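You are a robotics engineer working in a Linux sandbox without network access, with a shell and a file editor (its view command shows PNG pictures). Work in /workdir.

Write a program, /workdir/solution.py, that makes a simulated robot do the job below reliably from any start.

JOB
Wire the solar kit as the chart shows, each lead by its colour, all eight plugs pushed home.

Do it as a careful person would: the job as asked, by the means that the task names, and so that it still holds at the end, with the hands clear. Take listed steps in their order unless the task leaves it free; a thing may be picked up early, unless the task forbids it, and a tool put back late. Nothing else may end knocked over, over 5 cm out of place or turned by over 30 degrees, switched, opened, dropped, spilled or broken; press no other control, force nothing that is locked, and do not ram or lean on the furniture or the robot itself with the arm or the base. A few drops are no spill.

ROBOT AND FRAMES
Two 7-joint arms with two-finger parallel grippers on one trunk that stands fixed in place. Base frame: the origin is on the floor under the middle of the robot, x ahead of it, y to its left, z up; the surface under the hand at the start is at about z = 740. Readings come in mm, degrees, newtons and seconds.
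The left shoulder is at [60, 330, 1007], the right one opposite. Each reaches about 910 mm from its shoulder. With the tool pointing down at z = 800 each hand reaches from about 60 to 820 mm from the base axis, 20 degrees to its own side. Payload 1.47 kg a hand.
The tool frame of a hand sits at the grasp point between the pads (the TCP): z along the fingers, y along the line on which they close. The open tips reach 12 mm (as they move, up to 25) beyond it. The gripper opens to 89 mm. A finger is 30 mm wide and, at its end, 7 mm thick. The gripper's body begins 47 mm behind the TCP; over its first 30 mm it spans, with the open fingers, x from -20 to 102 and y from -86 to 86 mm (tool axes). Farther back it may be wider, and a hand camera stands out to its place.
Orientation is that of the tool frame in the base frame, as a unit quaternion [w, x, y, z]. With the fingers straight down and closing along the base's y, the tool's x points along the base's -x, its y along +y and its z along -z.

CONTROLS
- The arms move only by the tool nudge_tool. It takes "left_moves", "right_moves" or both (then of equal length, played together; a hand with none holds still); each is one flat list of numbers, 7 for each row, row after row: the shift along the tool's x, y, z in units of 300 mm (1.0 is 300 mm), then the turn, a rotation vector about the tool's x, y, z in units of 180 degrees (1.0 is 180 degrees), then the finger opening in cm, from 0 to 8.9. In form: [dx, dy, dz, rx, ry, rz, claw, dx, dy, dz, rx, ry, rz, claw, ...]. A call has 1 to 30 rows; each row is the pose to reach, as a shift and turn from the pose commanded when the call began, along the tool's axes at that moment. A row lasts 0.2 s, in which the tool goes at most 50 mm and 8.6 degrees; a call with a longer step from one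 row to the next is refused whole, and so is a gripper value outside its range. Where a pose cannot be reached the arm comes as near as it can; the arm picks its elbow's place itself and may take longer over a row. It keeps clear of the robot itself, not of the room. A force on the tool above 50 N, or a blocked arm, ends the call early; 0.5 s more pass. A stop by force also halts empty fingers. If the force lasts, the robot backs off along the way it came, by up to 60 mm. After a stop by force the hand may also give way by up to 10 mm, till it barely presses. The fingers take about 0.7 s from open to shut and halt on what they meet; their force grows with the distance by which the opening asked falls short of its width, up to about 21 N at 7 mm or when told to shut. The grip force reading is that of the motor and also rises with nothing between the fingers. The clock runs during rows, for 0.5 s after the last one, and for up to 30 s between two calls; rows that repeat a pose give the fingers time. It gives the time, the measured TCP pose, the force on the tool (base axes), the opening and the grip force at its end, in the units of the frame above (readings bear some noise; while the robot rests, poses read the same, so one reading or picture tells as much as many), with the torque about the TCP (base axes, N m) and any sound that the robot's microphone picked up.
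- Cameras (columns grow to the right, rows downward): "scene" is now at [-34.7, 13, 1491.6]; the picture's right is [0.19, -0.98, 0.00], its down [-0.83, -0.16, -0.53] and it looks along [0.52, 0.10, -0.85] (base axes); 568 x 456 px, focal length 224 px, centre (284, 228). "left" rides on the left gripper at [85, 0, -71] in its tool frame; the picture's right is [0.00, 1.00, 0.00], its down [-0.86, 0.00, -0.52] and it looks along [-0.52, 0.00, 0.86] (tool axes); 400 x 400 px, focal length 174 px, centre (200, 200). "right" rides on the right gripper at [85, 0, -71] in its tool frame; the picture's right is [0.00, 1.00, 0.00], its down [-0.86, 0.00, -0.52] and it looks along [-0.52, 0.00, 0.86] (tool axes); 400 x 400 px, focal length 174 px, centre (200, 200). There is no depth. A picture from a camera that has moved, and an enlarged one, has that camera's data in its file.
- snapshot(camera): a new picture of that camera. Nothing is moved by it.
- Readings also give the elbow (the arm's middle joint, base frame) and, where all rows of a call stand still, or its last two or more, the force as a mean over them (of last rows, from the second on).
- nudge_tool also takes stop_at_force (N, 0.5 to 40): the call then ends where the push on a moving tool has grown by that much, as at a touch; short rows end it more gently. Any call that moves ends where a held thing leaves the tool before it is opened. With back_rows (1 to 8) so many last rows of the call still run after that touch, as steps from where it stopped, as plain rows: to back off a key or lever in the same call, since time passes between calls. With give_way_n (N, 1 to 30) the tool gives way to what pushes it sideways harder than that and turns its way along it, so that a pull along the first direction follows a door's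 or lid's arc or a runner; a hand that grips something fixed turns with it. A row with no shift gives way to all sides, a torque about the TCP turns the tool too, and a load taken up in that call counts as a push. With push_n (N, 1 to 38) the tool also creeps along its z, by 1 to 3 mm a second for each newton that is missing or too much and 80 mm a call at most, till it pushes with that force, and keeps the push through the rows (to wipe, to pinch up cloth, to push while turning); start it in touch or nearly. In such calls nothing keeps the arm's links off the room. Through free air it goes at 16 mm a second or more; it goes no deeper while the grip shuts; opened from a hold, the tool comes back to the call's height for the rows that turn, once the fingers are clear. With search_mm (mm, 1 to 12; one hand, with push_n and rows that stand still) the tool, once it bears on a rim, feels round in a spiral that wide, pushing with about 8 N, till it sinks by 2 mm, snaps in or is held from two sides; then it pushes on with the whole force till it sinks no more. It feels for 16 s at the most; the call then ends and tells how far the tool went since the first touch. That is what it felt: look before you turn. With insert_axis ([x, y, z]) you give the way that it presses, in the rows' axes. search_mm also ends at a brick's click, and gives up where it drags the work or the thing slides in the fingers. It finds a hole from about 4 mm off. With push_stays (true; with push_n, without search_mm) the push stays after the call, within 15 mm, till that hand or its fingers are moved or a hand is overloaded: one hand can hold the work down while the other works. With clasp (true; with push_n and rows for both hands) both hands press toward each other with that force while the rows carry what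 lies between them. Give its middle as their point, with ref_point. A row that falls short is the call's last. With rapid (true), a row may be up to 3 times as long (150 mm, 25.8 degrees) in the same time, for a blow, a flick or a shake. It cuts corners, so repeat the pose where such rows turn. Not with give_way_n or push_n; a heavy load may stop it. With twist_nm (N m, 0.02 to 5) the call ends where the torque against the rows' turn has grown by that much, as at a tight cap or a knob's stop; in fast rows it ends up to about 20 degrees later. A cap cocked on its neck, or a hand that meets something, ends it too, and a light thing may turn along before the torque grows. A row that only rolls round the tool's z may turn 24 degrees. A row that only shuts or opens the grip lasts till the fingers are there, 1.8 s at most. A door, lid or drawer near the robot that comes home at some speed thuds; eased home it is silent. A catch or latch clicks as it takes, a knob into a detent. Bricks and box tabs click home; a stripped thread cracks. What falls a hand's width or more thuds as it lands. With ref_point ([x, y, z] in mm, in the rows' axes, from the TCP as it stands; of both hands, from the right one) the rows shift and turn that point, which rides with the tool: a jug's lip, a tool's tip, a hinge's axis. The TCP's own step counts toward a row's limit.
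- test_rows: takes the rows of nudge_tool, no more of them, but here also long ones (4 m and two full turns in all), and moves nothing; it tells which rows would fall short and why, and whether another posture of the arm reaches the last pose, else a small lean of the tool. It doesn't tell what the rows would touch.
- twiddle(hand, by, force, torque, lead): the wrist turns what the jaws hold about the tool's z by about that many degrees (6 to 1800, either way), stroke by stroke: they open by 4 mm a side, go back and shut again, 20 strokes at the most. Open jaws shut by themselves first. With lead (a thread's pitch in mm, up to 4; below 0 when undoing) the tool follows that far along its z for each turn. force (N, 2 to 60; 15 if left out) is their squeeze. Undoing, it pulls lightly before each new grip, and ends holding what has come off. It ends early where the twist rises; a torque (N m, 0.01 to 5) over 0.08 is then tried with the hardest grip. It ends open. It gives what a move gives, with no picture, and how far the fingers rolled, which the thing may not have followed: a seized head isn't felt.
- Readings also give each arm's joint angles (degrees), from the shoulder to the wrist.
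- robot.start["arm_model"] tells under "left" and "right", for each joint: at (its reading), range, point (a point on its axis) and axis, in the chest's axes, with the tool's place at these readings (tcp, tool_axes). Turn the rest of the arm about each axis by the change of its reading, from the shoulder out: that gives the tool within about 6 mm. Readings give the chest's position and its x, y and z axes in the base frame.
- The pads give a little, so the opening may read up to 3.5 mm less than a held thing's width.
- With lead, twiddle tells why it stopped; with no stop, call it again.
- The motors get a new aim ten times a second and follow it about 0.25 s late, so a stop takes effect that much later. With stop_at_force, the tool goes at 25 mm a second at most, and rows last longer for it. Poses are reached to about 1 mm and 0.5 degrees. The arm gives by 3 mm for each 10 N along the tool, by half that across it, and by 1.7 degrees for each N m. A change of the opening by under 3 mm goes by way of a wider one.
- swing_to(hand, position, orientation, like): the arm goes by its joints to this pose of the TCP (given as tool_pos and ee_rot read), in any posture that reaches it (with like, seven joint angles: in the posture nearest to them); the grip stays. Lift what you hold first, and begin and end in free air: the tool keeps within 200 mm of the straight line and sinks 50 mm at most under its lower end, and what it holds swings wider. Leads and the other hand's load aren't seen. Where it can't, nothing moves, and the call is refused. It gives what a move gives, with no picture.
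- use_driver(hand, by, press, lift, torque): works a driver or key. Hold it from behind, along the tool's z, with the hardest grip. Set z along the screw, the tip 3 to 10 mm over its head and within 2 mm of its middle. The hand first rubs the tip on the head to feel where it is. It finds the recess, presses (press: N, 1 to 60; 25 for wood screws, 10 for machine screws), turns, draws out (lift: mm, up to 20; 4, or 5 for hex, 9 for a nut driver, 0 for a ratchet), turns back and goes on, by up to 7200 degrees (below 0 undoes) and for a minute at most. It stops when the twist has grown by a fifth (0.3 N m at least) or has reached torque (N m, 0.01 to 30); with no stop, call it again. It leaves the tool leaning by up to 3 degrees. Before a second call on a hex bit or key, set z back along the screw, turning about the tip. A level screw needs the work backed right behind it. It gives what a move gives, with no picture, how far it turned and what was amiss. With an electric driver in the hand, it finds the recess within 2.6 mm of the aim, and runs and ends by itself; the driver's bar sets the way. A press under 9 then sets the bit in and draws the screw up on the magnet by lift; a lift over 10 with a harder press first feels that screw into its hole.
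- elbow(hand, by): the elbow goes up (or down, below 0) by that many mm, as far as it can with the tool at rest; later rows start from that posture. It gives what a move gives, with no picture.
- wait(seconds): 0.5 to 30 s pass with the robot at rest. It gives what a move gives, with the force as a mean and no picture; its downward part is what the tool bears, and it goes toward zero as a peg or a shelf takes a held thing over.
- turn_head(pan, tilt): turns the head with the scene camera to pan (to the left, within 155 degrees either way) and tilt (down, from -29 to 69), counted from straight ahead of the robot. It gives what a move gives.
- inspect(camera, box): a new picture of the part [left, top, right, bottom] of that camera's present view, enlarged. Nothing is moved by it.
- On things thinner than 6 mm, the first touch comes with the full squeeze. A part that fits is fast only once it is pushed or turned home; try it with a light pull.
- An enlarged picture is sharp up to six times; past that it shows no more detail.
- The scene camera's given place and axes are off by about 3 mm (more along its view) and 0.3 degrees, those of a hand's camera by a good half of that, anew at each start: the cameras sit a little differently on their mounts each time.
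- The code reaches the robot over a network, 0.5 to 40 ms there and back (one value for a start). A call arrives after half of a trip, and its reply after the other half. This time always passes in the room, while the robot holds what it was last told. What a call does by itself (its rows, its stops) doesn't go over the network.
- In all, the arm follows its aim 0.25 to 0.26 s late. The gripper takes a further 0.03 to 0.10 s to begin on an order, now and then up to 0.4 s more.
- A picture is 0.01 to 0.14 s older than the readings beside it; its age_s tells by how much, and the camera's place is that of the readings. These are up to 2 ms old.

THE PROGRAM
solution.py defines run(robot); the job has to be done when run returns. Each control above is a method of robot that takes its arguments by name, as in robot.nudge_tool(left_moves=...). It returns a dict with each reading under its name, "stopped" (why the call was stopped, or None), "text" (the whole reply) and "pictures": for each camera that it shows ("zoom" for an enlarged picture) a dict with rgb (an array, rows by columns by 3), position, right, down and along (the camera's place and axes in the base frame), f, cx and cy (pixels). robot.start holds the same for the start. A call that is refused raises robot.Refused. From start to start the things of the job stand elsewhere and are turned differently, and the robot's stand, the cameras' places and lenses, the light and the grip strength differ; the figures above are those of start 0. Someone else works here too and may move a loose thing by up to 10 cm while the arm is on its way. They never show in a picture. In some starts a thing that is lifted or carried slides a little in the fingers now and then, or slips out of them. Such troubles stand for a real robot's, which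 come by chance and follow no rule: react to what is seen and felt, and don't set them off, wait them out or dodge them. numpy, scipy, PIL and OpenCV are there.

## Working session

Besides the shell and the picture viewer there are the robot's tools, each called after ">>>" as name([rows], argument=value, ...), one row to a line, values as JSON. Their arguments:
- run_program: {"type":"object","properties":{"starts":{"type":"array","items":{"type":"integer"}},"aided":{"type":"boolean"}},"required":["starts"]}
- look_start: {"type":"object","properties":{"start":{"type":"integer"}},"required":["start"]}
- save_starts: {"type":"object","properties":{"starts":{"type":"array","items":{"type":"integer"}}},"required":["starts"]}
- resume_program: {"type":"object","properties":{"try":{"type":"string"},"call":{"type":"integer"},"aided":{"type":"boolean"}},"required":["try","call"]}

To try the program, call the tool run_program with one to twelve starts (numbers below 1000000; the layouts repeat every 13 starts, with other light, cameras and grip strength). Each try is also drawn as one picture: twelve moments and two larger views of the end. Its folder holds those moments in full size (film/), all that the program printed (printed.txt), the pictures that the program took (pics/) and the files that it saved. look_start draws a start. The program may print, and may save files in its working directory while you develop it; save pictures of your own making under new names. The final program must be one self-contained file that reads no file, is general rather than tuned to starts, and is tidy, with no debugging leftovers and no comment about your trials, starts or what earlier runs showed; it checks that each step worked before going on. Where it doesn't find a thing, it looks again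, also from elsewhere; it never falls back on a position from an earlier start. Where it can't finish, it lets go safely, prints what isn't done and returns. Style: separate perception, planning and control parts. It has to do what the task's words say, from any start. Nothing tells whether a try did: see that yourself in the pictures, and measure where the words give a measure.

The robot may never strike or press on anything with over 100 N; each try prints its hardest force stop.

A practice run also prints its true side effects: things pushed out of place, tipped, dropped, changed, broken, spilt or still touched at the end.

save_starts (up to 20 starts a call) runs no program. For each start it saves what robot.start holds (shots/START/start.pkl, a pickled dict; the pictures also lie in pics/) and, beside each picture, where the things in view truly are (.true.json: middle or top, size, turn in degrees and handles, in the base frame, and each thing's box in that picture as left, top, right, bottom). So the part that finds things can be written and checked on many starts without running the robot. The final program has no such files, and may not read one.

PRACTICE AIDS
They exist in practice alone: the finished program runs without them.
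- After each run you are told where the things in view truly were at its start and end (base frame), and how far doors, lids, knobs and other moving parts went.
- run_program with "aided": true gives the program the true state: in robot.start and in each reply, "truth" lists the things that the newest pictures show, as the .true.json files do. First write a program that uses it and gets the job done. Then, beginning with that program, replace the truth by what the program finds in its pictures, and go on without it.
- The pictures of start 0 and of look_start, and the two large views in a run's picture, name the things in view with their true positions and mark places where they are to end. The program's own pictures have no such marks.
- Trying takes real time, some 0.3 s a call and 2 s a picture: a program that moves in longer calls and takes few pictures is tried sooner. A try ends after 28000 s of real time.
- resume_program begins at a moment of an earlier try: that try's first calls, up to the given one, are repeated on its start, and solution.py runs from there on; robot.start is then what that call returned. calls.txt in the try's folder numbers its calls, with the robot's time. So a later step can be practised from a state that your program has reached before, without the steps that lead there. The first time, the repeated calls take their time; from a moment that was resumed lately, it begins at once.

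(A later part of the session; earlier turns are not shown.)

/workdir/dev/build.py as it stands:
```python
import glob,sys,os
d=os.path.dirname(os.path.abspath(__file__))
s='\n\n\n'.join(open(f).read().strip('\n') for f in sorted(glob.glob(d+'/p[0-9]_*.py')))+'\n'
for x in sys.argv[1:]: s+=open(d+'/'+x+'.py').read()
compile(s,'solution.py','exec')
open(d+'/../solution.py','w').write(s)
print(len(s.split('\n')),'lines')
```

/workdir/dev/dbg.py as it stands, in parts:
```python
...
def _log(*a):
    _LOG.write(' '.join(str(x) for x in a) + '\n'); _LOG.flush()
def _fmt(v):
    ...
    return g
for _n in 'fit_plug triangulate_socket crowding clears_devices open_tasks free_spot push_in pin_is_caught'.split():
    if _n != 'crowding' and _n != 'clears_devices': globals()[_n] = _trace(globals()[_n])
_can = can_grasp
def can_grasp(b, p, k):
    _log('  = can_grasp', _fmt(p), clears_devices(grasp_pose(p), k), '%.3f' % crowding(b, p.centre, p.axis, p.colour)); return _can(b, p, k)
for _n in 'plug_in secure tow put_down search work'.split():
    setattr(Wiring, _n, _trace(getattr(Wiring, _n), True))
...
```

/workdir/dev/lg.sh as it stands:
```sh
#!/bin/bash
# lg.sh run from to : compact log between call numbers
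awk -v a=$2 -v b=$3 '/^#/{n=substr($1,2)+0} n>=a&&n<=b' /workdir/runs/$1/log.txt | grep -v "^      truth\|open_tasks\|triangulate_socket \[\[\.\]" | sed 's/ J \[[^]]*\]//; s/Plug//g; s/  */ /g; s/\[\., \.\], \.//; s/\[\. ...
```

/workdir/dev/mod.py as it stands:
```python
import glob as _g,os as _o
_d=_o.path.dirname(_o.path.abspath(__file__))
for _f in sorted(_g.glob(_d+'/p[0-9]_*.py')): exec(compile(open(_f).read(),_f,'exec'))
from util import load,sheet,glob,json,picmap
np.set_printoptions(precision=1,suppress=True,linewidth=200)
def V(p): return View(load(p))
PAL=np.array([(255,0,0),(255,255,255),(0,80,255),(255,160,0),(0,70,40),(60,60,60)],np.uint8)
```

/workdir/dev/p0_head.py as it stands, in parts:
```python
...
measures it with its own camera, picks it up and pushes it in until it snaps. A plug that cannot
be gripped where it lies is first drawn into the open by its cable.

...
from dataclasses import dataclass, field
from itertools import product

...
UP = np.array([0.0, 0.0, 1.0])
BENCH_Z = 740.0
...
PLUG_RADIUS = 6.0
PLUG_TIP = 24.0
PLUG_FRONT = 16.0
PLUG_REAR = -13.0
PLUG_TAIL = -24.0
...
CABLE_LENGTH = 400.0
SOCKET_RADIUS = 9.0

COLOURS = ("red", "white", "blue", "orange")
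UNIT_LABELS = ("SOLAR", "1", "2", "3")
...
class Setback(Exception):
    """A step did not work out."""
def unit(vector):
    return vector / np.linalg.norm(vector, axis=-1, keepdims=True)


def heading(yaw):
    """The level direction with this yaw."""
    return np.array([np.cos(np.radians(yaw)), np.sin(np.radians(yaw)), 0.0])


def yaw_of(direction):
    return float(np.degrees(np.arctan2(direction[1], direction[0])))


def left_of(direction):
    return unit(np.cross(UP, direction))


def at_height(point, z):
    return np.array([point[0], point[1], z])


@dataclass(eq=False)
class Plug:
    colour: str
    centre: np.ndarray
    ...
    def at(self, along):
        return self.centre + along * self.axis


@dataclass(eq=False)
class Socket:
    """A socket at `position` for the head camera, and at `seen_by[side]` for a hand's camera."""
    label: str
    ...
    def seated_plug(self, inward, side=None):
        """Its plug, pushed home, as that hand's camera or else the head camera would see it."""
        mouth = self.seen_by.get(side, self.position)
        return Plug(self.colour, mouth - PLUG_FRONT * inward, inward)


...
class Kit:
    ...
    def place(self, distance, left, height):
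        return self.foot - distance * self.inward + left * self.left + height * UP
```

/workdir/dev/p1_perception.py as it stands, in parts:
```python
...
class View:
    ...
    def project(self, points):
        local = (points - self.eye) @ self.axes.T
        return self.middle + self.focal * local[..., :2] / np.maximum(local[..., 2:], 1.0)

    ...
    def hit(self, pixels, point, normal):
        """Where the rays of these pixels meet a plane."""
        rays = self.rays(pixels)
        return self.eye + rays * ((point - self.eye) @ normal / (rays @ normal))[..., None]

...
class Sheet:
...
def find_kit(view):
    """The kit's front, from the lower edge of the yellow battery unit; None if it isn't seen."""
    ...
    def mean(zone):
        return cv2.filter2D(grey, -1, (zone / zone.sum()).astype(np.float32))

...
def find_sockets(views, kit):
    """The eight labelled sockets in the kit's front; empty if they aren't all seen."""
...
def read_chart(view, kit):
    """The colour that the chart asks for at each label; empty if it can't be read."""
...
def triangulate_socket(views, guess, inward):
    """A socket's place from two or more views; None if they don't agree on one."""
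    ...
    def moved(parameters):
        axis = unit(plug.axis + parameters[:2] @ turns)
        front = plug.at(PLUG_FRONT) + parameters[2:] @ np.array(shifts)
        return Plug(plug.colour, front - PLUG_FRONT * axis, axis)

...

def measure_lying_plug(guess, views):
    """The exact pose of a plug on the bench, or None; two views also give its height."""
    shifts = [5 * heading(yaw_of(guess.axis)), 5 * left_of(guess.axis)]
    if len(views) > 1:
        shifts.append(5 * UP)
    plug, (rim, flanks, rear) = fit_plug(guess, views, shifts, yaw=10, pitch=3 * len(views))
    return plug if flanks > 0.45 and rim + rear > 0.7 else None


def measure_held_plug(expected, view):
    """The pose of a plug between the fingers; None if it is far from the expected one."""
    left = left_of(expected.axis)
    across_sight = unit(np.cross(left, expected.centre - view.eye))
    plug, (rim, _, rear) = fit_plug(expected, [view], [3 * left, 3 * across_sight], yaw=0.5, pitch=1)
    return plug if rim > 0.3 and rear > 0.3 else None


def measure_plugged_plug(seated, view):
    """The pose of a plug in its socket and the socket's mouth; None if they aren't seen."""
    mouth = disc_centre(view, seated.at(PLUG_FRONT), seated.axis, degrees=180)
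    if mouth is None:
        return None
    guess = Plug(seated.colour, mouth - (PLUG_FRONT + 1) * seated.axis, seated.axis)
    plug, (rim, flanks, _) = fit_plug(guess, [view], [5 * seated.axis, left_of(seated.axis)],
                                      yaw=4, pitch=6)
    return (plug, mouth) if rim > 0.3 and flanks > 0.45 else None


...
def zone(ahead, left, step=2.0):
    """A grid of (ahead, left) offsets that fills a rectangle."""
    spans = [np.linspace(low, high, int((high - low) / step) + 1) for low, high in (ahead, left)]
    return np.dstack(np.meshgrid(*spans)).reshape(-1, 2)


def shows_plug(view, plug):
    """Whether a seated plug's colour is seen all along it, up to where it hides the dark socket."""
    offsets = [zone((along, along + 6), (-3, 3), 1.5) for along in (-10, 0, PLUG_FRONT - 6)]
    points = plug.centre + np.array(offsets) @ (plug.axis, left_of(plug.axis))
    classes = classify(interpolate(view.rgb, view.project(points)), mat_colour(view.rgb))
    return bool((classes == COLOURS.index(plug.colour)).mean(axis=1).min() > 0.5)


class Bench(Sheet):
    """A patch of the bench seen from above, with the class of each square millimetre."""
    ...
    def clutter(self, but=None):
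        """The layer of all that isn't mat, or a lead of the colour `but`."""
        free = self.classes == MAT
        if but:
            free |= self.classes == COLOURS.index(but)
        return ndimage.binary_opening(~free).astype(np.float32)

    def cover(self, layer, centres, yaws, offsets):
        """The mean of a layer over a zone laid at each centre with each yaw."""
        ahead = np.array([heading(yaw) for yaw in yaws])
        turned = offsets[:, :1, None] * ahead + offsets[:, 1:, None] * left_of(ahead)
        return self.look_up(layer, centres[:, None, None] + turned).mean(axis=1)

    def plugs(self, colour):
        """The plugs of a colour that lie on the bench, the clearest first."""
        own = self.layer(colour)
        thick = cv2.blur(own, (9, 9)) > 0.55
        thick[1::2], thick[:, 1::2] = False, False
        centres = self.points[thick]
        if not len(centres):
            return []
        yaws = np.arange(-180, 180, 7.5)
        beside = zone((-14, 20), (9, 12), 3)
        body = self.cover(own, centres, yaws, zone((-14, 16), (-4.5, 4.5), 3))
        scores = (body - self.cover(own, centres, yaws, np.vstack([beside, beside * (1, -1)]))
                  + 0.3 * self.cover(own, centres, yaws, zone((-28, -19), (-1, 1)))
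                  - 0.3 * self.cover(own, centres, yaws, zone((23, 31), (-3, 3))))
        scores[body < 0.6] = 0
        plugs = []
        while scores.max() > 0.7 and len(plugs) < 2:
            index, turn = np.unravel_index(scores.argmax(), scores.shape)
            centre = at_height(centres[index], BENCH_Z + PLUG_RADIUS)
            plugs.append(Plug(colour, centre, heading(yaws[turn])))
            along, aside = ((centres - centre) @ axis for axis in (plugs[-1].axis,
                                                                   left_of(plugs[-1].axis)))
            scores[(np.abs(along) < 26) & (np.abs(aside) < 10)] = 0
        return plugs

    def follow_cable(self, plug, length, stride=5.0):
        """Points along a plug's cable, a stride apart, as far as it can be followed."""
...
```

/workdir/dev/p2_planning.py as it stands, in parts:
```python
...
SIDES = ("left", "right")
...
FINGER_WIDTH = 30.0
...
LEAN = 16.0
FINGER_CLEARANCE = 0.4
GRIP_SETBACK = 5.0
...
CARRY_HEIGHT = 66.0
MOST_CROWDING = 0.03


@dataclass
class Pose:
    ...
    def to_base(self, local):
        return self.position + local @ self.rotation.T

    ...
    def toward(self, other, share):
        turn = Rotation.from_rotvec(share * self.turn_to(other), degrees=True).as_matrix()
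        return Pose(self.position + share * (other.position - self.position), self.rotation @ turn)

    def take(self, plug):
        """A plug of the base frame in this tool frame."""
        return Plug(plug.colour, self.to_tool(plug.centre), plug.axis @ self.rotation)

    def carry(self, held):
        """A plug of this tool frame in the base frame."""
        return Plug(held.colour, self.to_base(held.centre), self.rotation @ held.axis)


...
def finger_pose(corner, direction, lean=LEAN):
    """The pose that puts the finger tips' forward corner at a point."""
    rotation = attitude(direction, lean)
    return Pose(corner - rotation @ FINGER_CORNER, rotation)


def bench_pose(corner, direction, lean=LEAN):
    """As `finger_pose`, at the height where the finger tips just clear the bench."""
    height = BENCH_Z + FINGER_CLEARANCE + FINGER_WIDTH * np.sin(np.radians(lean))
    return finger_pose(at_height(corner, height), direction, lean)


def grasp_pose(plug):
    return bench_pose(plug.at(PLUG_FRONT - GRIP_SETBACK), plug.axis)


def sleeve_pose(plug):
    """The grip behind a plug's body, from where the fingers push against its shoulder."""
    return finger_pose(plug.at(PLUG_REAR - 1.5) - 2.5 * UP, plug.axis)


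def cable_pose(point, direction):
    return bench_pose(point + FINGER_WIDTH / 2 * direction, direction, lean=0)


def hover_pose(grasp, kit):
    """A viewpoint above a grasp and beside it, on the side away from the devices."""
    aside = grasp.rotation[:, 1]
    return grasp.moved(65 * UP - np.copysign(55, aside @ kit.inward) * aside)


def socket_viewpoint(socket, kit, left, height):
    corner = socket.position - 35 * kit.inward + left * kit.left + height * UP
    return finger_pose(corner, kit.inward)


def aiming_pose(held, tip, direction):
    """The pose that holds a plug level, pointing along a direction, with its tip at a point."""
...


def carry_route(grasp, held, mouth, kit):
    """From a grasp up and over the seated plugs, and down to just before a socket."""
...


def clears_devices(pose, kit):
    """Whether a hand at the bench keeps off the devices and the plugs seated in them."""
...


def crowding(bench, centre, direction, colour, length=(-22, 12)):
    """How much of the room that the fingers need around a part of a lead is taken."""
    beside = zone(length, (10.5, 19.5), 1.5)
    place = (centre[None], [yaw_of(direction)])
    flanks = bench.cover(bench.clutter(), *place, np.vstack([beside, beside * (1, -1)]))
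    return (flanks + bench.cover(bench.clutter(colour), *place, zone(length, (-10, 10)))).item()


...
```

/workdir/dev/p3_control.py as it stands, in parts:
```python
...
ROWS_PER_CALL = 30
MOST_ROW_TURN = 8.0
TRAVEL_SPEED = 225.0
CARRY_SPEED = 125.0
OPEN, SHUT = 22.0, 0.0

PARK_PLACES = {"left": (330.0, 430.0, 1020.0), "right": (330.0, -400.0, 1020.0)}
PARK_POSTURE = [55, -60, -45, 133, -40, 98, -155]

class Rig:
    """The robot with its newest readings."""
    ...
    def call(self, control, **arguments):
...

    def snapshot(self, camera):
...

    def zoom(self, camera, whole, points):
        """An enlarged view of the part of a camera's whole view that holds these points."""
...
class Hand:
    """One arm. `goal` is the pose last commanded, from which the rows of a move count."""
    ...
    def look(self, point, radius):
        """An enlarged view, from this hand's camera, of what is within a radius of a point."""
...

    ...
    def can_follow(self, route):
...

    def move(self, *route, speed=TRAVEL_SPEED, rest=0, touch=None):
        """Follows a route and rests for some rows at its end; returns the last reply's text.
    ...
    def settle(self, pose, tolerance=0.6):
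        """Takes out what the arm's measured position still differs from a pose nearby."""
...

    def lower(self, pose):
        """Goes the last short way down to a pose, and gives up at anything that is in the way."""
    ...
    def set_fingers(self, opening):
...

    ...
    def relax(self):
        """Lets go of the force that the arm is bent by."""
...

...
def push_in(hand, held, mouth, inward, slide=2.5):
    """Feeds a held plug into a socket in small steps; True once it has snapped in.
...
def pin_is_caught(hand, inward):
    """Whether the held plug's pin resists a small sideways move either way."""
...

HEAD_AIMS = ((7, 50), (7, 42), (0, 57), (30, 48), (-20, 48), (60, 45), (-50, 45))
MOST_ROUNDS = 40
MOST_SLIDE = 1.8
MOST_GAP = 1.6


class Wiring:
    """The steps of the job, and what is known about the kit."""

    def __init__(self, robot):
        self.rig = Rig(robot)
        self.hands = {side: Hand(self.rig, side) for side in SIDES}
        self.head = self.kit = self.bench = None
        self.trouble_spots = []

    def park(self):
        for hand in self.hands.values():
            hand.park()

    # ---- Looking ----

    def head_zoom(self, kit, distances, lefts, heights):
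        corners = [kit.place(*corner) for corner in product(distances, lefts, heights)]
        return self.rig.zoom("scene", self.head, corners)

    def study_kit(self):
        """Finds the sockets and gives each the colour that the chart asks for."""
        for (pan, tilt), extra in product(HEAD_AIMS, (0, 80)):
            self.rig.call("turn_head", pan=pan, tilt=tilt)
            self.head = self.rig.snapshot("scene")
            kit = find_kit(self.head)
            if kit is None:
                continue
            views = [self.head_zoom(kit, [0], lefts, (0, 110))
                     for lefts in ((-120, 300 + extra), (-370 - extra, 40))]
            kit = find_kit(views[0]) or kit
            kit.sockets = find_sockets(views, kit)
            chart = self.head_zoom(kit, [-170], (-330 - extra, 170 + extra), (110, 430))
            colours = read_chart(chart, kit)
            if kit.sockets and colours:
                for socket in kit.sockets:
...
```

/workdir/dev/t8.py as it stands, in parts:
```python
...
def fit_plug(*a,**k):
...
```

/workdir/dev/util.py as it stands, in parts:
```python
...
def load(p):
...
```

```bash
cd /workdir/dev; python - <<'E'
s=open('p0_head.py').read()
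s=s.replace('''be gripped where it lies is first drawn into the open by its cable.''','''be gripped properly where it lies is first moved into the open.''')
s=s.replace('''SOCKET_RADIUS = 9.0
''','''SOCKET_RADIUS = 9.0
SOCKET_RECESS = 1.5
''')
s=s.replace('''from itertools import product''','''from functools import lru_cache
from itertools import product''')
s=s.replace('''def at_height(point, z):
    return np.array([point[0], point[1], z])
''','''def at_height(point, z):
    return np.array([point[0], point[1], z])


def path_length(points):
    return np.linalg.norm(np.diff(points, axis=0), axis=1).sum()
''')
s=s.replace('''        return self.centre + along * self.axis
''','''        return self.centre + along * self.axis

    @property
    def pitch(self):
        return np.degrees(np.arcsin(self.axis[2]))
''')
open('p0_head.py','w').write(s)

s=open('p1_perception.py').read()
a=s.index('def measure_lying_plug(');b=s.index('def measure_held_plug(')
s=s[:a]+'''def measure_lying_plug(guess, views):
    """The exact pose of a plug on the bench, or None; two views also give its height."""
    level = [5 * guess.axis, 5 * left_of(guess.axis)]
    front, tail = guess.at(PLUG_FRONT), guess.at(PLUG_TAIL)
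    best, least_score = None, 1.6
    # A cable that arches up lifts the plug's tail.
    for lift in (0, 8, 16):
        axis = unit(front - views[0].hit(views[0].project(tail), tail + lift * UP, UP))
        plug = Plug(guess.colour, front - PLUG_FRONT * axis, axis)
        plug, shares = fit_plug(plug, views[:1], level, yaw=10, pitch=1)
        if len(views) > 1:
            plug, shares = fit_plug(plug, views, level + [5 * UP], yaw=10, pitch=6)
        if sum(shares) > least_score:
            best, least_score = plug, sum(shares) + 0.15
    return best


'''+s[b:]
s=s.replace('''    plug, (rim, _, rear) = fit_plug(expected, [view], [3 * left, 3 * across_sight], yaw=0.5, pitch=1)
    return plug if rim > 0.3 and rear > 0.3 else None''','''    shifts = [3 * left, 3 * across_sight]
    plug, (rim, flanks, rear) = fit_plug(expected, [view], shifts, yaw=0.5, pitch=1)
    return plug if rim > 0.5 and flanks + rear > 0.4 else None''')
s=s.replace('''    """The pose of a plug in its socket and the socket's mouth; None if they aren't seen."""''',
'''    """The pose of a plug in its socket and how far it is from home; None if it isn't seen."""''')
s=s.replace('''    return (plug, mouth) if rim > 0.3 and flanks > 0.45 else None''','''    gap = (mouth - plug.at(PLUG_FRONT)) @ seated.axis + SOCKET_RECESS
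    return (plug, gap) if rim > 0.45 and flanks > 0.45 else None''')
s=s.replace('''                  + 0.3 * self.cover(own, centres, yaws, zone((-28, -19), (-1, 1)))
                  - 0.3 * self.cover(own, centres, yaws, zone((23, 31), (-3, 3))))''','''                  + 0.3 * self.cover(own, centres, yaws, zone((-30, -18), (-1, 1)))
                  - 0.3 * self.cover(own, centres, yaws, zone((21, 31), (-2, 2))))''')
open('p1_perception.py','w').write(s)

s=open('p2_planning.py').read()
s=s.replace('''MOST_CROWDING = 0.03
''','''MOST_CROWDING = 0.03
CABLE_THICKNESS = 3.6
''')
s=s.replace('''    height = BENCH_Z + FINGER_CLEARANCE + FINGER_WIDTH * np.sin(np.radians(lean))
''','''    height = BENCH_Z + FINGER_CLEARANCE + FINGER_WIDTH * np.sin(np.radians(max(lean, 0)))
''')
s=s.replace('''def grasp_pose(plug):
    return bench_pose(plug.at(PLUG_FRONT - GRIP_SETBACK), plug.axis)
''','''def grasp_pose(plug):
    """The grip on a lying plug with which it can be plugged in."""
    slant = plug.pitch if abs(plug.pitch) > 3 else 0
    return bench_pose(plug.at(PLUG_FRONT - GRIP_SETBACK), plug.axis, LEAN + slant)
''')
s=s.replace('''def cable_pose(point, direction):
    return bench_pose(point + FINGER_WIDTH / 2 * direction, direction, lean=0)
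''','''def pinch_pose(point, direction):
    """The upright grip on a part of a lead that runs in this direction, or against it."""
    return bench_pose(point + FINGER_WIDTH / 2 * direction, direction, lean=0)
''')
a=s.index('def crowding(')
s=s[:a]+'''def crowding(bench, centre, direction, length):
    """How much of the room that the fingers need on both sides of a part of a lead is taken."""
    beside = zone(length, (10.5, 19.5), 1.5)
    offsets = np.vstack([beside, beside * (1, -1)])
    return bench.cover(bench.clutter(), centre[None], [yaw_of(direction)], offsets).item()


def covering(bench, centre, direction, colour, width):
    """How much of a part of a lead lies under other leads."""
    offsets = zone((-15, 15), (-width / 2, width / 2), 1.5)
    return bench.cover(bench.clutter(colour), centre[None], [yaw_of(direction)], offsets).item()


def can_grasp(bench, plug, kit):
    """Whether there is room for the grasp; the raised front of the fingers clears a cable."""
    taken = (crowding(bench, plug.centre, plug.axis, (-20, -4))
             + covering(bench, plug.centre, plug.axis, plug.colour, PLUG_RADIUS))
    return (clears_devices(grasp_pose(plug), kit) and taken < MOST_CROWDING
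            and crowding(bench, plug.centre, plug.axis, (-4, 12)) < 8 * MOST_CROWDING)


def hands_for(point, kit):
    """Both sides, the one nearer to a point of the kit first."""
    middle = np.median([socket.position @ kit.left for socket in kit.sockets])
    return SIDES if point @ kit.left > middle else SIDES[::-1]


# ---- The order of the plugs ----------------------------------------------------------

@dataclass(eq=False)
class Task:
    """A lying plug and its socket, with its lead's other plug and that one's socket."""
    plug: Plug
    socket: Socket
    other_plug: Plug
    other_socket: Socket


def open_tasks(plugs, kit):
    """Gives each of the lying plugs the empty socket of its colour on its side."""
    tasks = []
    for colour in COLOURS:
        sockets = [socket for socket in kit.sockets if socket.colour == colour]
        empty = [socket for socket in sockets if not socket.filled]
        lying = [plug for plug in plugs if plug.colour == colour][:len(empty)]
        plug_for = dict(zip(empty, sorted(lying, key=lambda plug: -plug.centre @ kit.left)))
        for socket, other in (sockets, sockets[::-1]):
            if socket in plug_for:
                other_plug = plug_for.get(other, other.seated_plug(kit.inward))
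                tasks.append(Task(plug_for[socket], socket, other_plug, other))
    return tasks


def lead_shape(first, second):
    """A guess at how a lead lies: its plugs, joined by a smooth curve as long as its cable."""
    share = np.linspace(0, 1, 60)[:, None]
    weights = np.array([1, 3, 3, 1]) * share ** np.arange(4) * (1 - share) ** np.arange(4)[::-1]
    for handle in np.arange(20, CABLE_LENGTH, 10):
        cable = weights @ [first.at(PLUG_TAIL), first.at(PLUG_TAIL - handle),
                           second.at(PLUG_TAIL - handle), second.at(PLUG_TAIL)]
        if path_length(cable) > CABLE_LENGTH:
            break
    return np.vstack([first.at(PLUG_FRONT), first.centre, cable, second.centre])


def order_costs(tasks, kit):
    """For each task the trouble to be expected from cables in the way, if it is done first."""
    lying = {task.socket: task.plug for task in tasks}

    @lru_cache(maxsize=None)
    def shape(first, second):
        return lead_shape(first, second)

    seated = {socket: socket.seated_plug(kit.inward) for socket in kit.sockets}
    leads = [[socket for socket in kit.sockets if socket.colour == colour] for colour in COLOURS]

    def trouble(task, waiting):
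        def plug_of(socket):
            return lying[socket] if socket in waiting else seated[socket]

        shapes = [shape(*map(plug_of, lead)) for lead in leads
                  if task.socket not in lead and all(s.filled or s in lying for s in lead)]
        shapes.append(shape(task.plug, plug_of(task.other_socket))[15:])
        gaps = np.array([np.hypot(*(points - task.plug.at(-5)).T[:2]).min() for points in shapes])
        # A taut cable drags its other end along.
        span = np.linalg.norm(task.socket.position - plug_of(task.other_socket).centre)
        drag = max(0.0, span / CABLE_LENGTH - 0.8) * (task.other_socket in waiting)
        return np.exp(-(gaps / 40) ** 2).sum() + 4 * drag

    def cost(task, waiting):
        return trouble(task, waiting) + least_cost(waiting - {task.socket})

    @lru_cache(maxsize=None)
    def least_cost(waiting):
        return min((cost(task, waiting) for task in tasks if task.socket in waiting), default=0)

    return [cost(task, frozenset(lying)) for task in tasks]


# ---- Making room ---------------------------------------------------------------------

def free_spot(bench, task, kit, near):
    """A task's plug as it would lie, pointing at the devices, at a clear place near a point."""
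    taken = cv2.blur(bench.clutter(task.plug.colour) + bench.clutter(), (64, 80))
    distance = kit.distance(bench.points)
    from_other = bench.points - task.other_plug.centre
    own_side = np.sign((task.socket.position - task.other_socket.position) @ kit.left) * kit.left
    # A cable loops if its plug is pushed back or past the other one, and must not come taut.
    cost = (3000 * taken + 0.5 * np.linalg.norm(bench.points - near, axis=2)
            + 0.5 * np.maximum(distance - kit.distance(near), 0)
            + np.maximum(60 - from_other @ own_side, 0)
            + 3 * np.maximum(np.linalg.norm(from_other, axis=2) - 0.7 * CABLE_LENGTH, 0))
    cost[(distance < 100) | (distance > 220)] = np.inf
    middle = bench.points.reshape(-1, 3)[cost.argmin()]
    return Plug(task.plug.colour, at_height(middle, BENCH_Z + PLUG_RADIUS), kit.inward)


def shifting_routes(bench, plug, spot, kit):
    """Ways to lift a plug onto a spot with an upright grip that passes over lying cables."""
    if covering(bench, plug.centre, plug.axis, plug.colour, PLUG_RADIUS) > MOST_CROWDING:
        return
    needed = (yaw_of(spot.axis) - yaw_of(plug.axis) + 180) % 360 - 180
    for share, way in product((1, 0.5), sorted((1, -1), key=lambda k: -k * plug.axis @ kit.inward)):
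        grip, end = (pinch_pose(centre, way * heading(yaw_of(plug.axis) + turn))
                     .moved((CABLE_THICKNESS - FINGER_CLEARANCE) * UP)
                     for centre, turn in ((plug.centre, 0), (spot.centre, share * needed)))
        if clears_devices(grip, kit) and clears_devices(end, kit):
            yield [grip, grip.moved(35 * UP), end.moved(35 * UP), end.moved(1.5 * UP)]


def towing_routes(bench, plug, kit):
    """Ways to draw a plug back by its cable, from the best place to pinch that to the worst."""
    path = bench.follow_cable(plug, 130)
    routes = []
    for index in range(3, len(path) - 3):
        point = path[index - 2:index + 3].mean(axis=0)
        direction = unit(path[index - 3] - path[index + 3])
        length = path_length(path[:index + 1]) - PLUG_TAIL
        taken = (crowding(bench, point, direction, (-17, 17))
                 + covering(bench, point, direction, plug.colour, 3 * PLUG_RADIUS))
        for way in (direction, -direction):
            grip = pinch_pose(point, way)
            end = grip.moved(3 * UP - min(length + 10, 70) * direction)
            if clears_devices(grip, kit) and clears_devices(end, kit):
                cost = length + 1000 * taken - 10 * way @ kit.inward
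                routes.append((cost, [grip, grip.moved(6 * UP), end.moved(3 * UP), end]))
    return [route for _, route in sorted(routes, key=lambda entry: entry[0])]
'''
open('p2_planning.py','w').write(s)
E
cat > t1.py <<'E'
from mod import *
import time
ims=[]
for s in range(14,26):
    fs=sorted(glob.glob(f'../runs/008_start{s}/pics/*.png'))[3:]
    full,chart,a,b,bench=[V(f) for f in fs]
    kit=find_kit(a)
    kit.sockets=find_sockets([a,b],kit)
    w=read_chart(chart,kit)
    for k in kit.sockets: k.colour=w[k.label]
    B=Bench(bench,kit.place(200,-20,0),kit.inward,(1000,400))
    P=[p for c in COLOURS for p in B.plugs(c)]
    tr=[t for t in json.load(open(f'../runs/008_start{s}/truth.json')) if 'plug' in t['name']]
    err=[min((np.linalg.norm(p.centre-t['centre']),abs((yaw_of(p.axis)-t['yaw']-90+180)%360-180)) for t in tr) for p in P]
    out='%d n%d err %s'%(s,len(P),np.max(err,axis=0))
    first=True
    while True:
        T=open_tasks(P,kit)
        if not T: break
        t0=time.time();c=order_costs(T,kit);dt=time.time()-t0
        t=T[int(np.argmin(c))]
        if first: out+=' blocked '+','.join(x.socket.label[0] for x in T if not can_grasp(B,x.plug,kit))+' cost %.2f (%.2fs):'%(min(c),dt)
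        first=False
        out+=' %s%s(%.1f)'%(t.plug.colour[0],t.socket.label[0],min(c));t.socket.filled=True;P.remove(t.plug)
    print(out)
E
python t1.py; python t8.py two 009_start14 | tail -8
```

```text
14 n8 err [6.8 3. ] blocked  cost 1.78 (0.03s): b2(1.8) o3(1.8) oA(1.4) bC(1.3) w1(0.8) wB(0.8) rS(0.0) rP(0.0)
15 n8 err [5.2 3. ] blocked  cost 2.72 (0.03s): b2(2.7) o3(2.5) oA(2.5) wB(2.5) bC(1.5) w1(0.2) rS(0.0) rP(0.0)
16 n8 err [6.4 1.5] blocked  cost 1.77 (0.03s): wB(1.8) b2(1.6) bC(1.3) w1(0.6) rS(0.3) rP(0.3) o3(0.3) oA(0.2)
17 n8 err [2.7 3. ] blocked  cost 2.87 (0.03s): o3(2.9) oA(2.9) bC(2.9) wB(0.9) rP(0.6) w1(0.6) rS(0.5) b2(0.0)
18 n8 err [3.5 2.5] blocked  cost 0.94 (0.03s): b2(0.9) o3(0.9) bC(0.8) wB(0.8) oA(0.2) w1(0.1) rS(0.0) rP(0.0)
19 n8 err [6.6 3. ] blocked  cost 2.31 (0.03s): b2(2.3) o3(2.3) bC(2.3) wB(1.5) oA(0.5) w1(0.5) rP(0.2) rS(0.2)
20 n8 err [4.1 3.5] blocked  cost 1.75 (0.04s): rP(1.8) rS(1.8) w1(1.7) b2(1.4) o3(1.2) wB(1.1) bC(0.2) oA(0.2)
21 n8 err [11.3  2. ] blocked  cost 1.93 (0.03s): o3(1.9) oA(1.9) wB(1.9) w1(1.5) b2(1.2) bC(1.0) rS(0.0) rP(0.0)
22 n8 err [11.  5.] blocked  cost 1.11 (0.03s): bC(1.1) b2(1.1) w1(1.1) o3(1.0) oA(0.8) wB(0.6) rS(0.0) rP(0.0)
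23 n8 err [5.6 5. ] blocked  cost 2.12 (0.03s): w1(2.1) o3(2.0) oA(2.0) bC(2.0) wB(0.7) b2(0.1) rS(0.0) rP(0.0)
24 n8 err [5.1 3.5] blocked  cost 1.12 (0.03s): rP(1.1) w1(1.1) b2(1.0) o3(0.6) bC(0.6) wB(0.4) rS(0.2) oA(0.2)
25 n8 err [4.7 5. ] blocked  cost 1.79 (0.03s): bC(1.8) b2(1.6) o3(1.6) oA(1.3) wB(0.9) w1(0.1) rP(0.0) rS(0.0)
318 orange True fit-true [-0.4  1.8  1.1] yaw -180 pitch -0.6 0 [100 100 100]
336 orange True fit-true [-2.6  1.2  1.2] yaw -180 pitch -1.6 0 [ 93 100  92]
389 white True fit-true [-3.1 -0.4  1.3] yaw 11 pitch -19.5 19 [100 100  92]
405 white True fit-true [-2.4  0.4  0.8] yaw -0 pitch -1.9 0 [100 100  60]
486 orange True fit-true [1.6 0.3 0.6] yaw -178 pitch -0.3 0 [100 100  75]
512 orange True fit-true [-2.4 -1.3 -0.1] yaw -155 pitch 6.5 -7 [100 100  68]
566 white True fit-true [2.3 2.9 6.1] yaw -6 pitch -23.7 0 [53 72 62]
583 white True fit-true [-2.3 -0.9  0.2] yaw -1 pitch 0.1 0 [100 100  90]
```

```bash
cd /workdir/dev; python - <<'E'
s=open('p3_control.py').read()
s=s.replace('''MOST_ROW_TURN = 8.0
''','''MOST_ROW_TURN = 8.0
STEADYING_ROWS = 3
''')
a=s.index('HEAD_AIMS =')
s=s[:a]+'''HEAD_AIMS = ((7, 50), (7, 42), (0, 57), (30, 48), (-20, 48), (60, 45), (-50, 45))
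MOST_ROUNDS = 50
MOST_SLIDE = 2.0
MOST_GAP = 1.4


class Wiring:
    """The steps of the job, and what is known about the kit."""

    def __init__(self, robot):
        self.rig = Rig(robot)
        self.hands = {side: Hand(self.rig, side) for side in SIDES}
        self.head = self.kit = self.bench = None
        self.close_sightings = []
        self.attempts = []

    def park(self):
        for hand in self.hands.values():
            hand.park()

    # ---- Looking ----

    def head_zoom(self, kit, distances, lefts, heights):
        corners = [kit.place(*corner) for corner in product(distances, lefts, heights)]
        return self.rig.zoom("scene", self.head, corners)

    def study_kit(self):
        """Finds the sockets and gives each the colour that the chart asks for."""
        for (pan, tilt), extra in product(HEAD_AIMS, (0, 80)):
            self.rig.call("turn_head", pan=pan, tilt=tilt)
            self.head = self.rig.snapshot("scene")
            kit = find_kit(self.head)
            if kit is None:
                continue
            views = [self.head_zoom(kit, [0], lefts, (0, 110))
                     for lefts in ((-120, 300 + extra), (-370 - extra, 40))]
            kit = find_kit(views[0]) or kit
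            kit.sockets = find_sockets(views, kit)
            chart = self.head_zoom(kit, [-170], (-330 - extra, 170 + extra), (110, 430))
            colours = read_chart(chart, kit)
            if kit.sockets and colours:
                for socket in kit.sockets:
                    socket.colour = colours[socket.label]
                self.kit = kit
                return
        raise Setback("the sockets and the chart weren't found")

    def survey(self):
        """Maps the bench and sees which sockets are filled."""
        kit = self.kit
        view = self.head_zoom(kit, (-40, 390), (-470, 520), [0])
        self.bench = Bench(view, kit.place(200, 20, 0), kit.inward, (1080, 400))
        for socket in kit.sockets:
            socket.filled = shows_plug(view, socket.seated_plug(kit.inward))

    def tasks(self):
        """The tasks on the mapped bench; a hand's camera knows best which way a plug points."""
        plugs = [plug for colour in COLOURS for plug in self.bench.plugs(colour)]
        for plug, sighting in product(plugs, self.close_sightings):
            if plug.is_near(sighting, 15) and plug.axis @ sighting.axis < -0.9:
                plug.axis = -plug.axis
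        return open_tasks(plugs, self.kit)

    def search(self):
        """Looks for lying plugs with the hands' cameras; returns the tasks first found."""
        kit = self.kit
        for left, distance in product((0, 200, -220, 350, -400), (200, 290)):
            middle = kit.place(distance - 50, left, 0)
            hand = self.hands[hands_for(middle, kit)[0]]
            pose = finger_pose(middle + 190 * UP, kit.inward, lean=LEAN + 10)
            if hand.can_follow([pose]):
                hand.move(pose, rest=STEADYING_ROWS)
                self.bench = Bench(hand.look(middle, 190), middle, kit.inward, (400, 300))
                hand.park()
                tasks = self.tasks()
                if tasks:
                    return tasks
        return []

    def locate(self, hand, socket):
        """An empty socket's mouth as this hand's camera sees it, from two or more sides."""
        views = []
        for left, height in ((50, 65), (-50, 65), (20, 90), (-25, 50)):
            if hand.side in socket.seen_by:
                break
            hand.move(socket_viewpoint(socket, self.kit, left, height), rest=STEADYING_ROWS)
            views.append(hand.look(socket.position, 40))
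            mouth = triangulate_socket(views, socket.position, self.kit.inward)
            if mouth is not None:
                socket.seen_by[hand.side] = mouth
        if hand.side not in socket.seen_by:
            raise Setback(f"socket {socket.label} isn't seen clearly")
        return socket.seen_by[hand.side]

    def look_closely(self, hand, guess, viewpoint, radius):
        """A hand's view of a lying plug, its map of the bench around it, and the plug there."""
        hand.move(hand.goal.toward(viewpoint, 0.6).moved(15 * UP), viewpoint, rest=STEADYING_ROWS)
        view = hand.look(guess.centre, radius)
        patch = Bench(view, guess.centre, self.kit.inward, (2.4 * radius, 2.4 * radius))
        for plug in patch.plugs(guess.colour):
            if plug.is_near(guess, 25):
                self.close_sightings = [plug]
                return view, patch, plug
        raise Setback(f"the {guess.colour} plug isn't where it was")

    def look_into(self, hand, socket):
        """The plug in a socket, and how far it is from home."""
        seated = socket.seated_plug(self.kit.inward, hand.side)
        for left in (0, 30, -30):
            pose = socket_viewpoint(socket, self.kit, left, 40)
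            rise = max(0, pose.position[2] - hand.goal.position[2])
            hand.move(hand.goal.moved(rise * UP), pose, rest=STEADYING_ROWS)
            found = measure_plugged_plug(seated, hand.look(seated.centre, 32))
            if found:
                return found
        raise Setback(f"the plug in socket {socket.label} isn't seen clearly")

    # ---- Plugging in ----

    def pick_up(self, hand, guess):
        """Measures a lying plug from two viewpoints and grips it; returns it in the tool frame."""
        viewpoint = hover_pose(grasp_pose(guess), self.kit)
        first, _, found = self.look_closely(hand, guess, viewpoint, 55)
        plug = measure_lying_plug(found, [first]) if found.axis @ guess.axis > 0.9 else None
        if plug is None:
            raise Setback(f"the {guess.colour} plug doesn't lie as it seemed to")
        hand.move(grasp_pose(plug).moved(20 * UP), speed=CARRY_SPEED, rest=STEADYING_ROWS)
        plug = measure_lying_plug(found, [first, hand.look(plug.centre, 32)])
        if plug is None:
            raise Setback(f"the {guess.colour} plug has moved")
        if not clears_devices(grasp_pose(plug), self.kit):
            raise Setback(f"there is no room for the hand at the {guess.colour} plug")
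        hand.lower(grasp_pose(plug))
        hand.grip(*PLUG_WIDTHS)
        return hand.pose.take(plug)

    def put_down(self, hand, task):
        """Lays the held plug on a clear spot nearby."""
        clear = hand.goal.moved(min(0, self.kit.distance(hand.goal.position) - 75) * self.kit.inward)
        pose = grasp_pose(free_spot(self.bench, task, self.kit, clear.position))
        high = Pose(at_height(clear.position, pose.position[2] + CARRY_HEIGHT), clear.rotation)
        hand.move(clear, high, pose.moved(CARRY_HEIGHT * UP), pose.moved(15 * UP), speed=CARRY_SPEED)
        hand.move(pose.moved(2 * UP), touch=3)

    def feed(self, hand, held, socket):
        """Carries the held plug to its socket and pushes it in; True if it has snapped."""
        inward, mouth = self.kit.inward, socket.seen_by[hand.side]
        route = carry_route(hand.goal, held, mouth, self.kit)
        hand.move(*route, speed=CARRY_SPEED, rest=STEADYING_ROWS)
        expected = hand.pose.carry(held)
        seen = measure_held_plug(expected, hand.look(expected.centre, 30))
        if seen is None or abs(seen.at(PLUG_TIP) - expected.at(PLUG_TIP))[2] > MOST_SLIDE:
            raise Setback(f"the {held.colour} plug has slid in the fingers")
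        held = hand.pose.take(seen)
        aim = aiming_pose(held, mouth - 3 * inward, inward)
        hand.move(aim, speed=40, rest=1)
        hand.settle(aim)
        snapped = push_in(hand, held, mouth, inward)
        hand.relax()
        if not snapped and not pin_is_caught(hand, inward):
            del socket.seen_by[hand.side]
            raise Setback(f"the {held.colour} plug missed socket {socket.label}")
        return snapped

    def plug_in(self, hand, task):
        """Takes a plug to its socket and pushes it home."""
        offset = at_height(self.locate(hand, task.socket) - task.socket.position, 0)
        held = self.pick_up(hand, Plug(task.plug.colour, task.plug.centre + offset, task.plug.axis))
        try:
            snapped = self.feed(hand, held, task.socket)
        except Setback:
            if hand.width > PLUG_RADIUS:
                self.put_down(hand, task)
            raise
        hand.set_fingers(OPEN)
        if not snapped:
            self.secure(hand, task.socket)

    def secure(self, hand, socket):
        """Measures how deep a plug sits in its socket, and pushes it home from behind if need be.

        A plug that won't go home is pulled out, to be plugged in anew.
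        """
        inward = self.kit.inward
        for pushes_left in (2, 1, 0):
            plug, gap = self.look_into(hand, socket)
            if gap < MOST_GAP:
                socket.checked = True
                return
            pose = sleeve_pose(plug) if pushes_left else finger_pose(plug.at(6) - 2.5 * UP, inward)
            hand.move(pose.moved(20 * UP), speed=CARRY_SPEED)
            hand.lower(pose)
            hand.grip(1, PLUG_WIDTHS[1])
            if pushes_left:
                push_in(hand, hand.pose.take(plug), plug.at(PLUG_FRONT + gap), inward, slide=7)
                hand.relax()
                hand.set_fingers(OPEN)
        other = self.kit.other_socket(socket)
        self.put_down(hand, Task(plug, socket, other.seated_plug(inward), other))
        raise Setback(f"the plug wouldn't go home in socket {socket.label}")

    # ---- Making room ----

    def make_room(self, hand, task):
        """Lifts a plug onto a clear spot or, if it can't be got at, draws it back by its cable."""
        kit = self.kit
        _, patch, plug = self.look_closely(hand, task.plug, overview_pose(task.plug, kit), 110)
        spot = free_spot(self.bench, task, kit, plug.centre)
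        tows = towing_routes(patch, plug, kit)
        ways = [[(route, PLUG_WIDTHS) for route in shifting_routes(patch, plug, spot, kit)]]
        ways += [[(route, CABLE_WIDTHS) for route in tows[k:k + 6]] for k in range(0, len(tows), 6)]
        ways = [way for way in ways if way]
        skipped = (self.tries(task.plug, self.make_room) - 1) // 2 % max(len(ways), 1)
        for (grip, *route), widths in sum(ways[skipped:] + ways[:skipped], []):
            approach = [grip.moved(70 * UP), grip.moved(20 * UP)]
            if hand.can_follow([*approach, grip, *route]):
                hand.move(*approach)
                hand.lower(grip)
                hand.grip(*widths)
                hand.move(*route, touch=4)
                hand.set_fingers(OPEN)
                return
        raise Setback(f"the {hand.side} hand can't get at the {plug.colour} plug")

    # ---- Choosing the next step ----

    def tries(self, plug, step):
        """How often a step has been begun with a plug lying just here."""
        return sum(step == earlier and plug.is_near(place, 8) for earlier, place in self.attempts)

    def next_step(self, tasks):
        """The hand, the step and the task to go on with; what has failed before comes later."""
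        kit, options = self.kit, []
        for task, cost in zip(tasks, order_costs(tasks, kit)):
            grasp = grasp_pose(task.plug)
            if clears_devices(grasp, kit):
                cost_here = cost + (0 if can_grasp(self.bench, task.plug, kit) else 3.5)
                options.append((cost_here + self.tries(task.plug, self.plug_in), self.plug_in, task,
                                hands_for(task.socket.position, kit), plugging_route(task, kit)))
            tries = self.tries(task.plug, self.make_room)
            options.append((cost + 1.5 + 0.7 * tries, self.make_room, task,
                            hands_for(task.plug.centre, kit)[::-1 if tries % 2 else 1],
                            [overview_pose(task.plug, kit)]))
        for _, step, task, sides, route in sorted(options, key=lambda option: option[0]):
            for side in sides:
                if self.hands[side].can_follow(route):
                    return self.hands[side], step, task
        raise Setback("no loose plug can be reached")

    def work(self):
        """Looks at the bench and deals with one plug, or checks them all when none is left."""
        self.survey()
        if all(socket.filled for socket in self.kit.sockets):
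            for socket in self.unfinished():
                side = next(iter(socket.seen_by), hands_for(socket.position, self.kit)[0])
                self.use(self.hands[side], self.secure, socket)
            return
        tasks = self.tasks() or self.search()
        if not tasks:
            raise Setback("no loose plug is seen")
        hand, step, task = self.next_step(tasks)
        for socket in self.kit.sockets:
            socket.checked = False
        self.attempts.append((step, task.plug))
        self.use(hand, step, task)

    def use(self, hand, step, subject):
        """Does a step with one hand, the other out of its way; after a setback it lets go."""
        for other in self.hands.values():
            if other is not hand:
                other.park()
        hand.opening = OPEN
        if not attempt(step, hand, subject) and hand.width < OPEN - 2:
            hand.set_fingers(OPEN)

    def unfinished(self):
        return [socket for socket in self.kit.sockets if not (socket.filled and socket.checked)]


def attempt(step, *arguments):
    """Does a step; False, with the reason printed, if it didn't work out."""
    try:
        step(*arguments)
    except Setback as setback:
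        print(f"Setback: {setback}.")
        return False
    return True


def run(robot):
    wiring = Wiring(robot)
    attempt(wiring.park)
    if not attempt(wiring.study_kit):
        print("Not done: nothing is wired.")
        return
    for _ in range(MOST_ROUNDS):
        attempt(wiring.work)
        attempt(wiring.park)
        if not wiring.unfinished():
            print("All eight plugs are home.")
            return
    for socket in wiring.unfinished():
        print(f"Not done: no {socket.colour} plug is known to be home in socket {socket.label}.")
'''
s=s.replace('''OPEN, SHUT = 22.0, 0.0
''','''OPEN, SHUT = 22.0, 0.0
PLUG_WIDTHS = (2 * PLUG_RADIUS - 3.6, 2 * PLUG_RADIUS + 1.2)
CABLE_WIDTHS = (0.3, 6.0)
''')
open('p3_control.py','w').write(s)

s=open('p0_head.py').read()
s=s.replace('''    @property
    def pitch(self):''','''    def is_near(self, other, reach):
        return self.colour == other.colour and np.linalg.norm(self.centre - other.centre) < reach

    @property
    def pitch(self):''')
s=s.replace('''        return self.foot - distance * self.inward + left * self.left + height * UP
''','''        return self.foot - distance * self.inward + left * self.left + height * UP

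    def sockets_for(self, colour):
        return [socket for socket in self.sockets if socket.colour == colour]

    def other_socket(self, socket):
        """The socket for the other end of this one's lead."""
        return next(other for other in self.sockets_for(socket.colour) if other is not socket)
''')
open('p0_head.py','w').write(s)

s=open('p2_planning.py').read()
s=s.replace('''        sockets = [socket for socket in kit.sockets if socket.colour == colour]
        empty''','''        sockets = kit.sockets_for(colour)
        empty''')
s=s.replace('''    leads = [[socket for socket in kit.sockets if socket.colour == colour] for colour in COLOURS]
''','''    leads = [kit.sockets_for(colour) for colour in COLOURS]
''')
s=s.replace('''def socket_viewpoint(''','''def overview_pose(plug, kit):
    """A viewpoint from which the hand's camera sees a plug and its cable past the fingers."""
    back = max(45, 85 - kit.distance(plug.centre))
    return finger_pose(plug.centre + 110 * UP - (back - 90) * kit.inward, kit.inward, lean=LEAN)


def socket_viewpoint(''')
s=s.replace('''def lead_shape(''','''def plugging_route(task, kit):
    """The main poses that a hand passes through in a task."""
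    grasp, mouth = grasp_pose(task.plug), task.socket.position
    held = grasp.take(task.plug)
    return [socket_viewpoint(task.socket, kit, 0, 65), hover_pose(grasp, kit), grasp,
            *carry_route(grasp, held, mouth, kit),
            aiming_pose(held, mouth + 12 * kit.inward, kit.inward)]


def lead_shape(''')
open('p2_planning.py','w').write(s)
E
cat > t9.py <<'E'
from mod import *
# where does the hand camera look, for overview candidates
for lean in (16,8,0):
  for h in (70,110):
    p=finger_pose(np.array([0,0,h]),heading(0),lean)
    eye=p.to_base(np.array([85,0,-71.]));ax=p.rotation@np.array([-0.52,0,0.86]);dn=p.rotation@np.array([-0.86,0,-0.52])
    hit=lambda d:(eye+d*(-eye[2]/d[2]))[0]
    tipr=p.to_base(np.array([15,0,25.]))
    print(lean,h,'eye',eye,'axis hits',hit(ax),'range',hit(ax+1.14*dn) ,hit(ax-1.14*dn),'finger shadow from',hit(tipr-eye))
E
python t9.py
```

```text
16 70 eye [-122.6    0.   134.7] axis hits 22.687074148328094 range -1425.710557130679 -126.31195978604686 finger shadow from 50.454055783675244
16 110 eye [-122.6    0.   174.7] axis hits 65.82164879809218 range -1812.6311256447655 -127.4178612915352 finger shadow from 101.83314354540315
8 70 eye [-112.4    0.   151.1] axis hits 10.70755940403724 range 4014.164185117795 -137.9079949982776 finger shadow from 34.076810845430316
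8 110 eye [-112.4    0.   191.1] axis hits 43.28348187890694 range 5106.217012859228 -144.66177242357034 finger shadow from 72.83718453590649
0 70 eye [-100.    0.  166.] axis hits 0.3720930232558146 range 832.1347305389221 -152.60627753303964 finger shadow from 21.04166666666667
0 110 eye [-100.    0.  206.] axis hits 24.558139534883722 range 1056.745508982036 -165.28248898678413 finger shadow from 50.20833333333334
```

```bash
cd /workdir/dev; python - <<'E'
s=open('p2_planning.py').read()
s=s.replace('''    back = max(45, 85 - kit.distance(plug.centre))
    return finger_pose(plug.centre + 110 * UP - (back - 90) * kit.inward, kit.inward, lean=LEAN)
''','''    ahead = min(50, kit.distance(plug.centre) - 55)
    return finger_pose(plug.centre + 130 * UP + ahead * kit.inward, kit.inward, lean=0)
''')
s=s.replace('''finger_pose(plug.at(PLUG_REAR - 1.5) - 2.5 * UP, plug.axis)''','''finger_pose(plug.at(PLUG_REAR - 1.5) - PLUG_RADIUS * UP, plug.axis)''')
open('p2_planning.py','w').write(s)
s=open('p3_control.py').read()
s=s.replace('''            pose = sleeve_pose(plug) if pushes_left else finger_pose(plug.at(6) - 2.5 * UP, inward)
''','''            pose = sleeve_pose(plug).moved((0 if pushes_left else 20) * plug.axis)
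''')
open('p3_control.py','w').write(s)
s=open('dbg.py').read()
s=s.replace("'fit_plug triangulate_socket crowding clears_devices open_tasks free_spot push_in pin_is_caught'","'fit_plug measure_lying_plug measure_held_plug measure_plugged_plug triangulate_socket free_spot push_in pin_is_caught'")
s=s.replace("""    _log('  = can_grasp', _fmt(p), clears_devices(grasp_pose(p), k), '%.3f' % crowding(b, p.centre, p.axis, p.colour)); return _can(b, p, k)""",
"""    r = _can(b, p, k)
    if not r: _log('  = no room', _fmt(p), '%.3f %.3f %.3f' % (crowding(b, p.centre, p.axis, (-20, -4)), crowding(b, p.centre, p.axis, (-4, 12)), covering(b, p.centre, p.axis, p.colour, 6)))
    return r
_oc = order_costs
def order_costs(t, k):
    r = _oc(t, k); _log('  = order', ' '.join('%s:%.1f' % (x.socket.label, c) for x, c in zip(t, r))); return r""")
s=s.replace("'plug_in secure tow put_down search work'","'plug_in secure make_room put_down search work'")
open('dbg.py','w').write(s)
s=open('lg.sh').read()
s=s.replace('open_tasks\\|','fit_plug\\|')
open('lg.sh','w').write(s)
E
cat > sm.py <<'E'
# summary of runs: steps and setbacks
import sys,re,glob
for run in sys.argv[1:]:
  for d in sorted(glob.glob(f'../runs/{run}*/'),key=lambda d:int(re.findall(r'\d+',d)[-1])):
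    L=open(d+'log.txt').read().split('\n');out=[];n=0;t=0
    for l in L:
        g=re.match(r'#(\d+)',l)
        if g:
            n=g[1];h=re.search(r' t(\d+)\.',l)
            if h:t=h[1]
        g=re.match(r'>> (plug_in|make_room) \[\., (\w)\w+, Task\(Plug\((\w).*-> (\w)',l)
        if g: out.append(('' if g[1]=='plug_in' else 'MOVE%s:'%n)+g[3]+g[4])
        if l.startswith('!! ') and not l.startswith('!! put_down'): out.append('[#%s %s]'%(n,l.split(' ',2)[2]))
        if l.startswith('  = push_in') and l.endswith('False'): out.append('[#%s nosnap]'%n)
        if l.startswith('>> search'): out.append('SEARCH')
        if l.startswith('Traceback'): out.append('EXC')
    gaps=re.findall(r'= measure_plugged_plug .*, (\S+)\]$','\n'.join(L),re.M)
    print(d.split('/')[-2],'t'+str(t),' '.join(out),'| gaps',' '.join('%.1f'%float(g) for g in gaps))
E
python build.py dbg
```

```text
1514 lines
```

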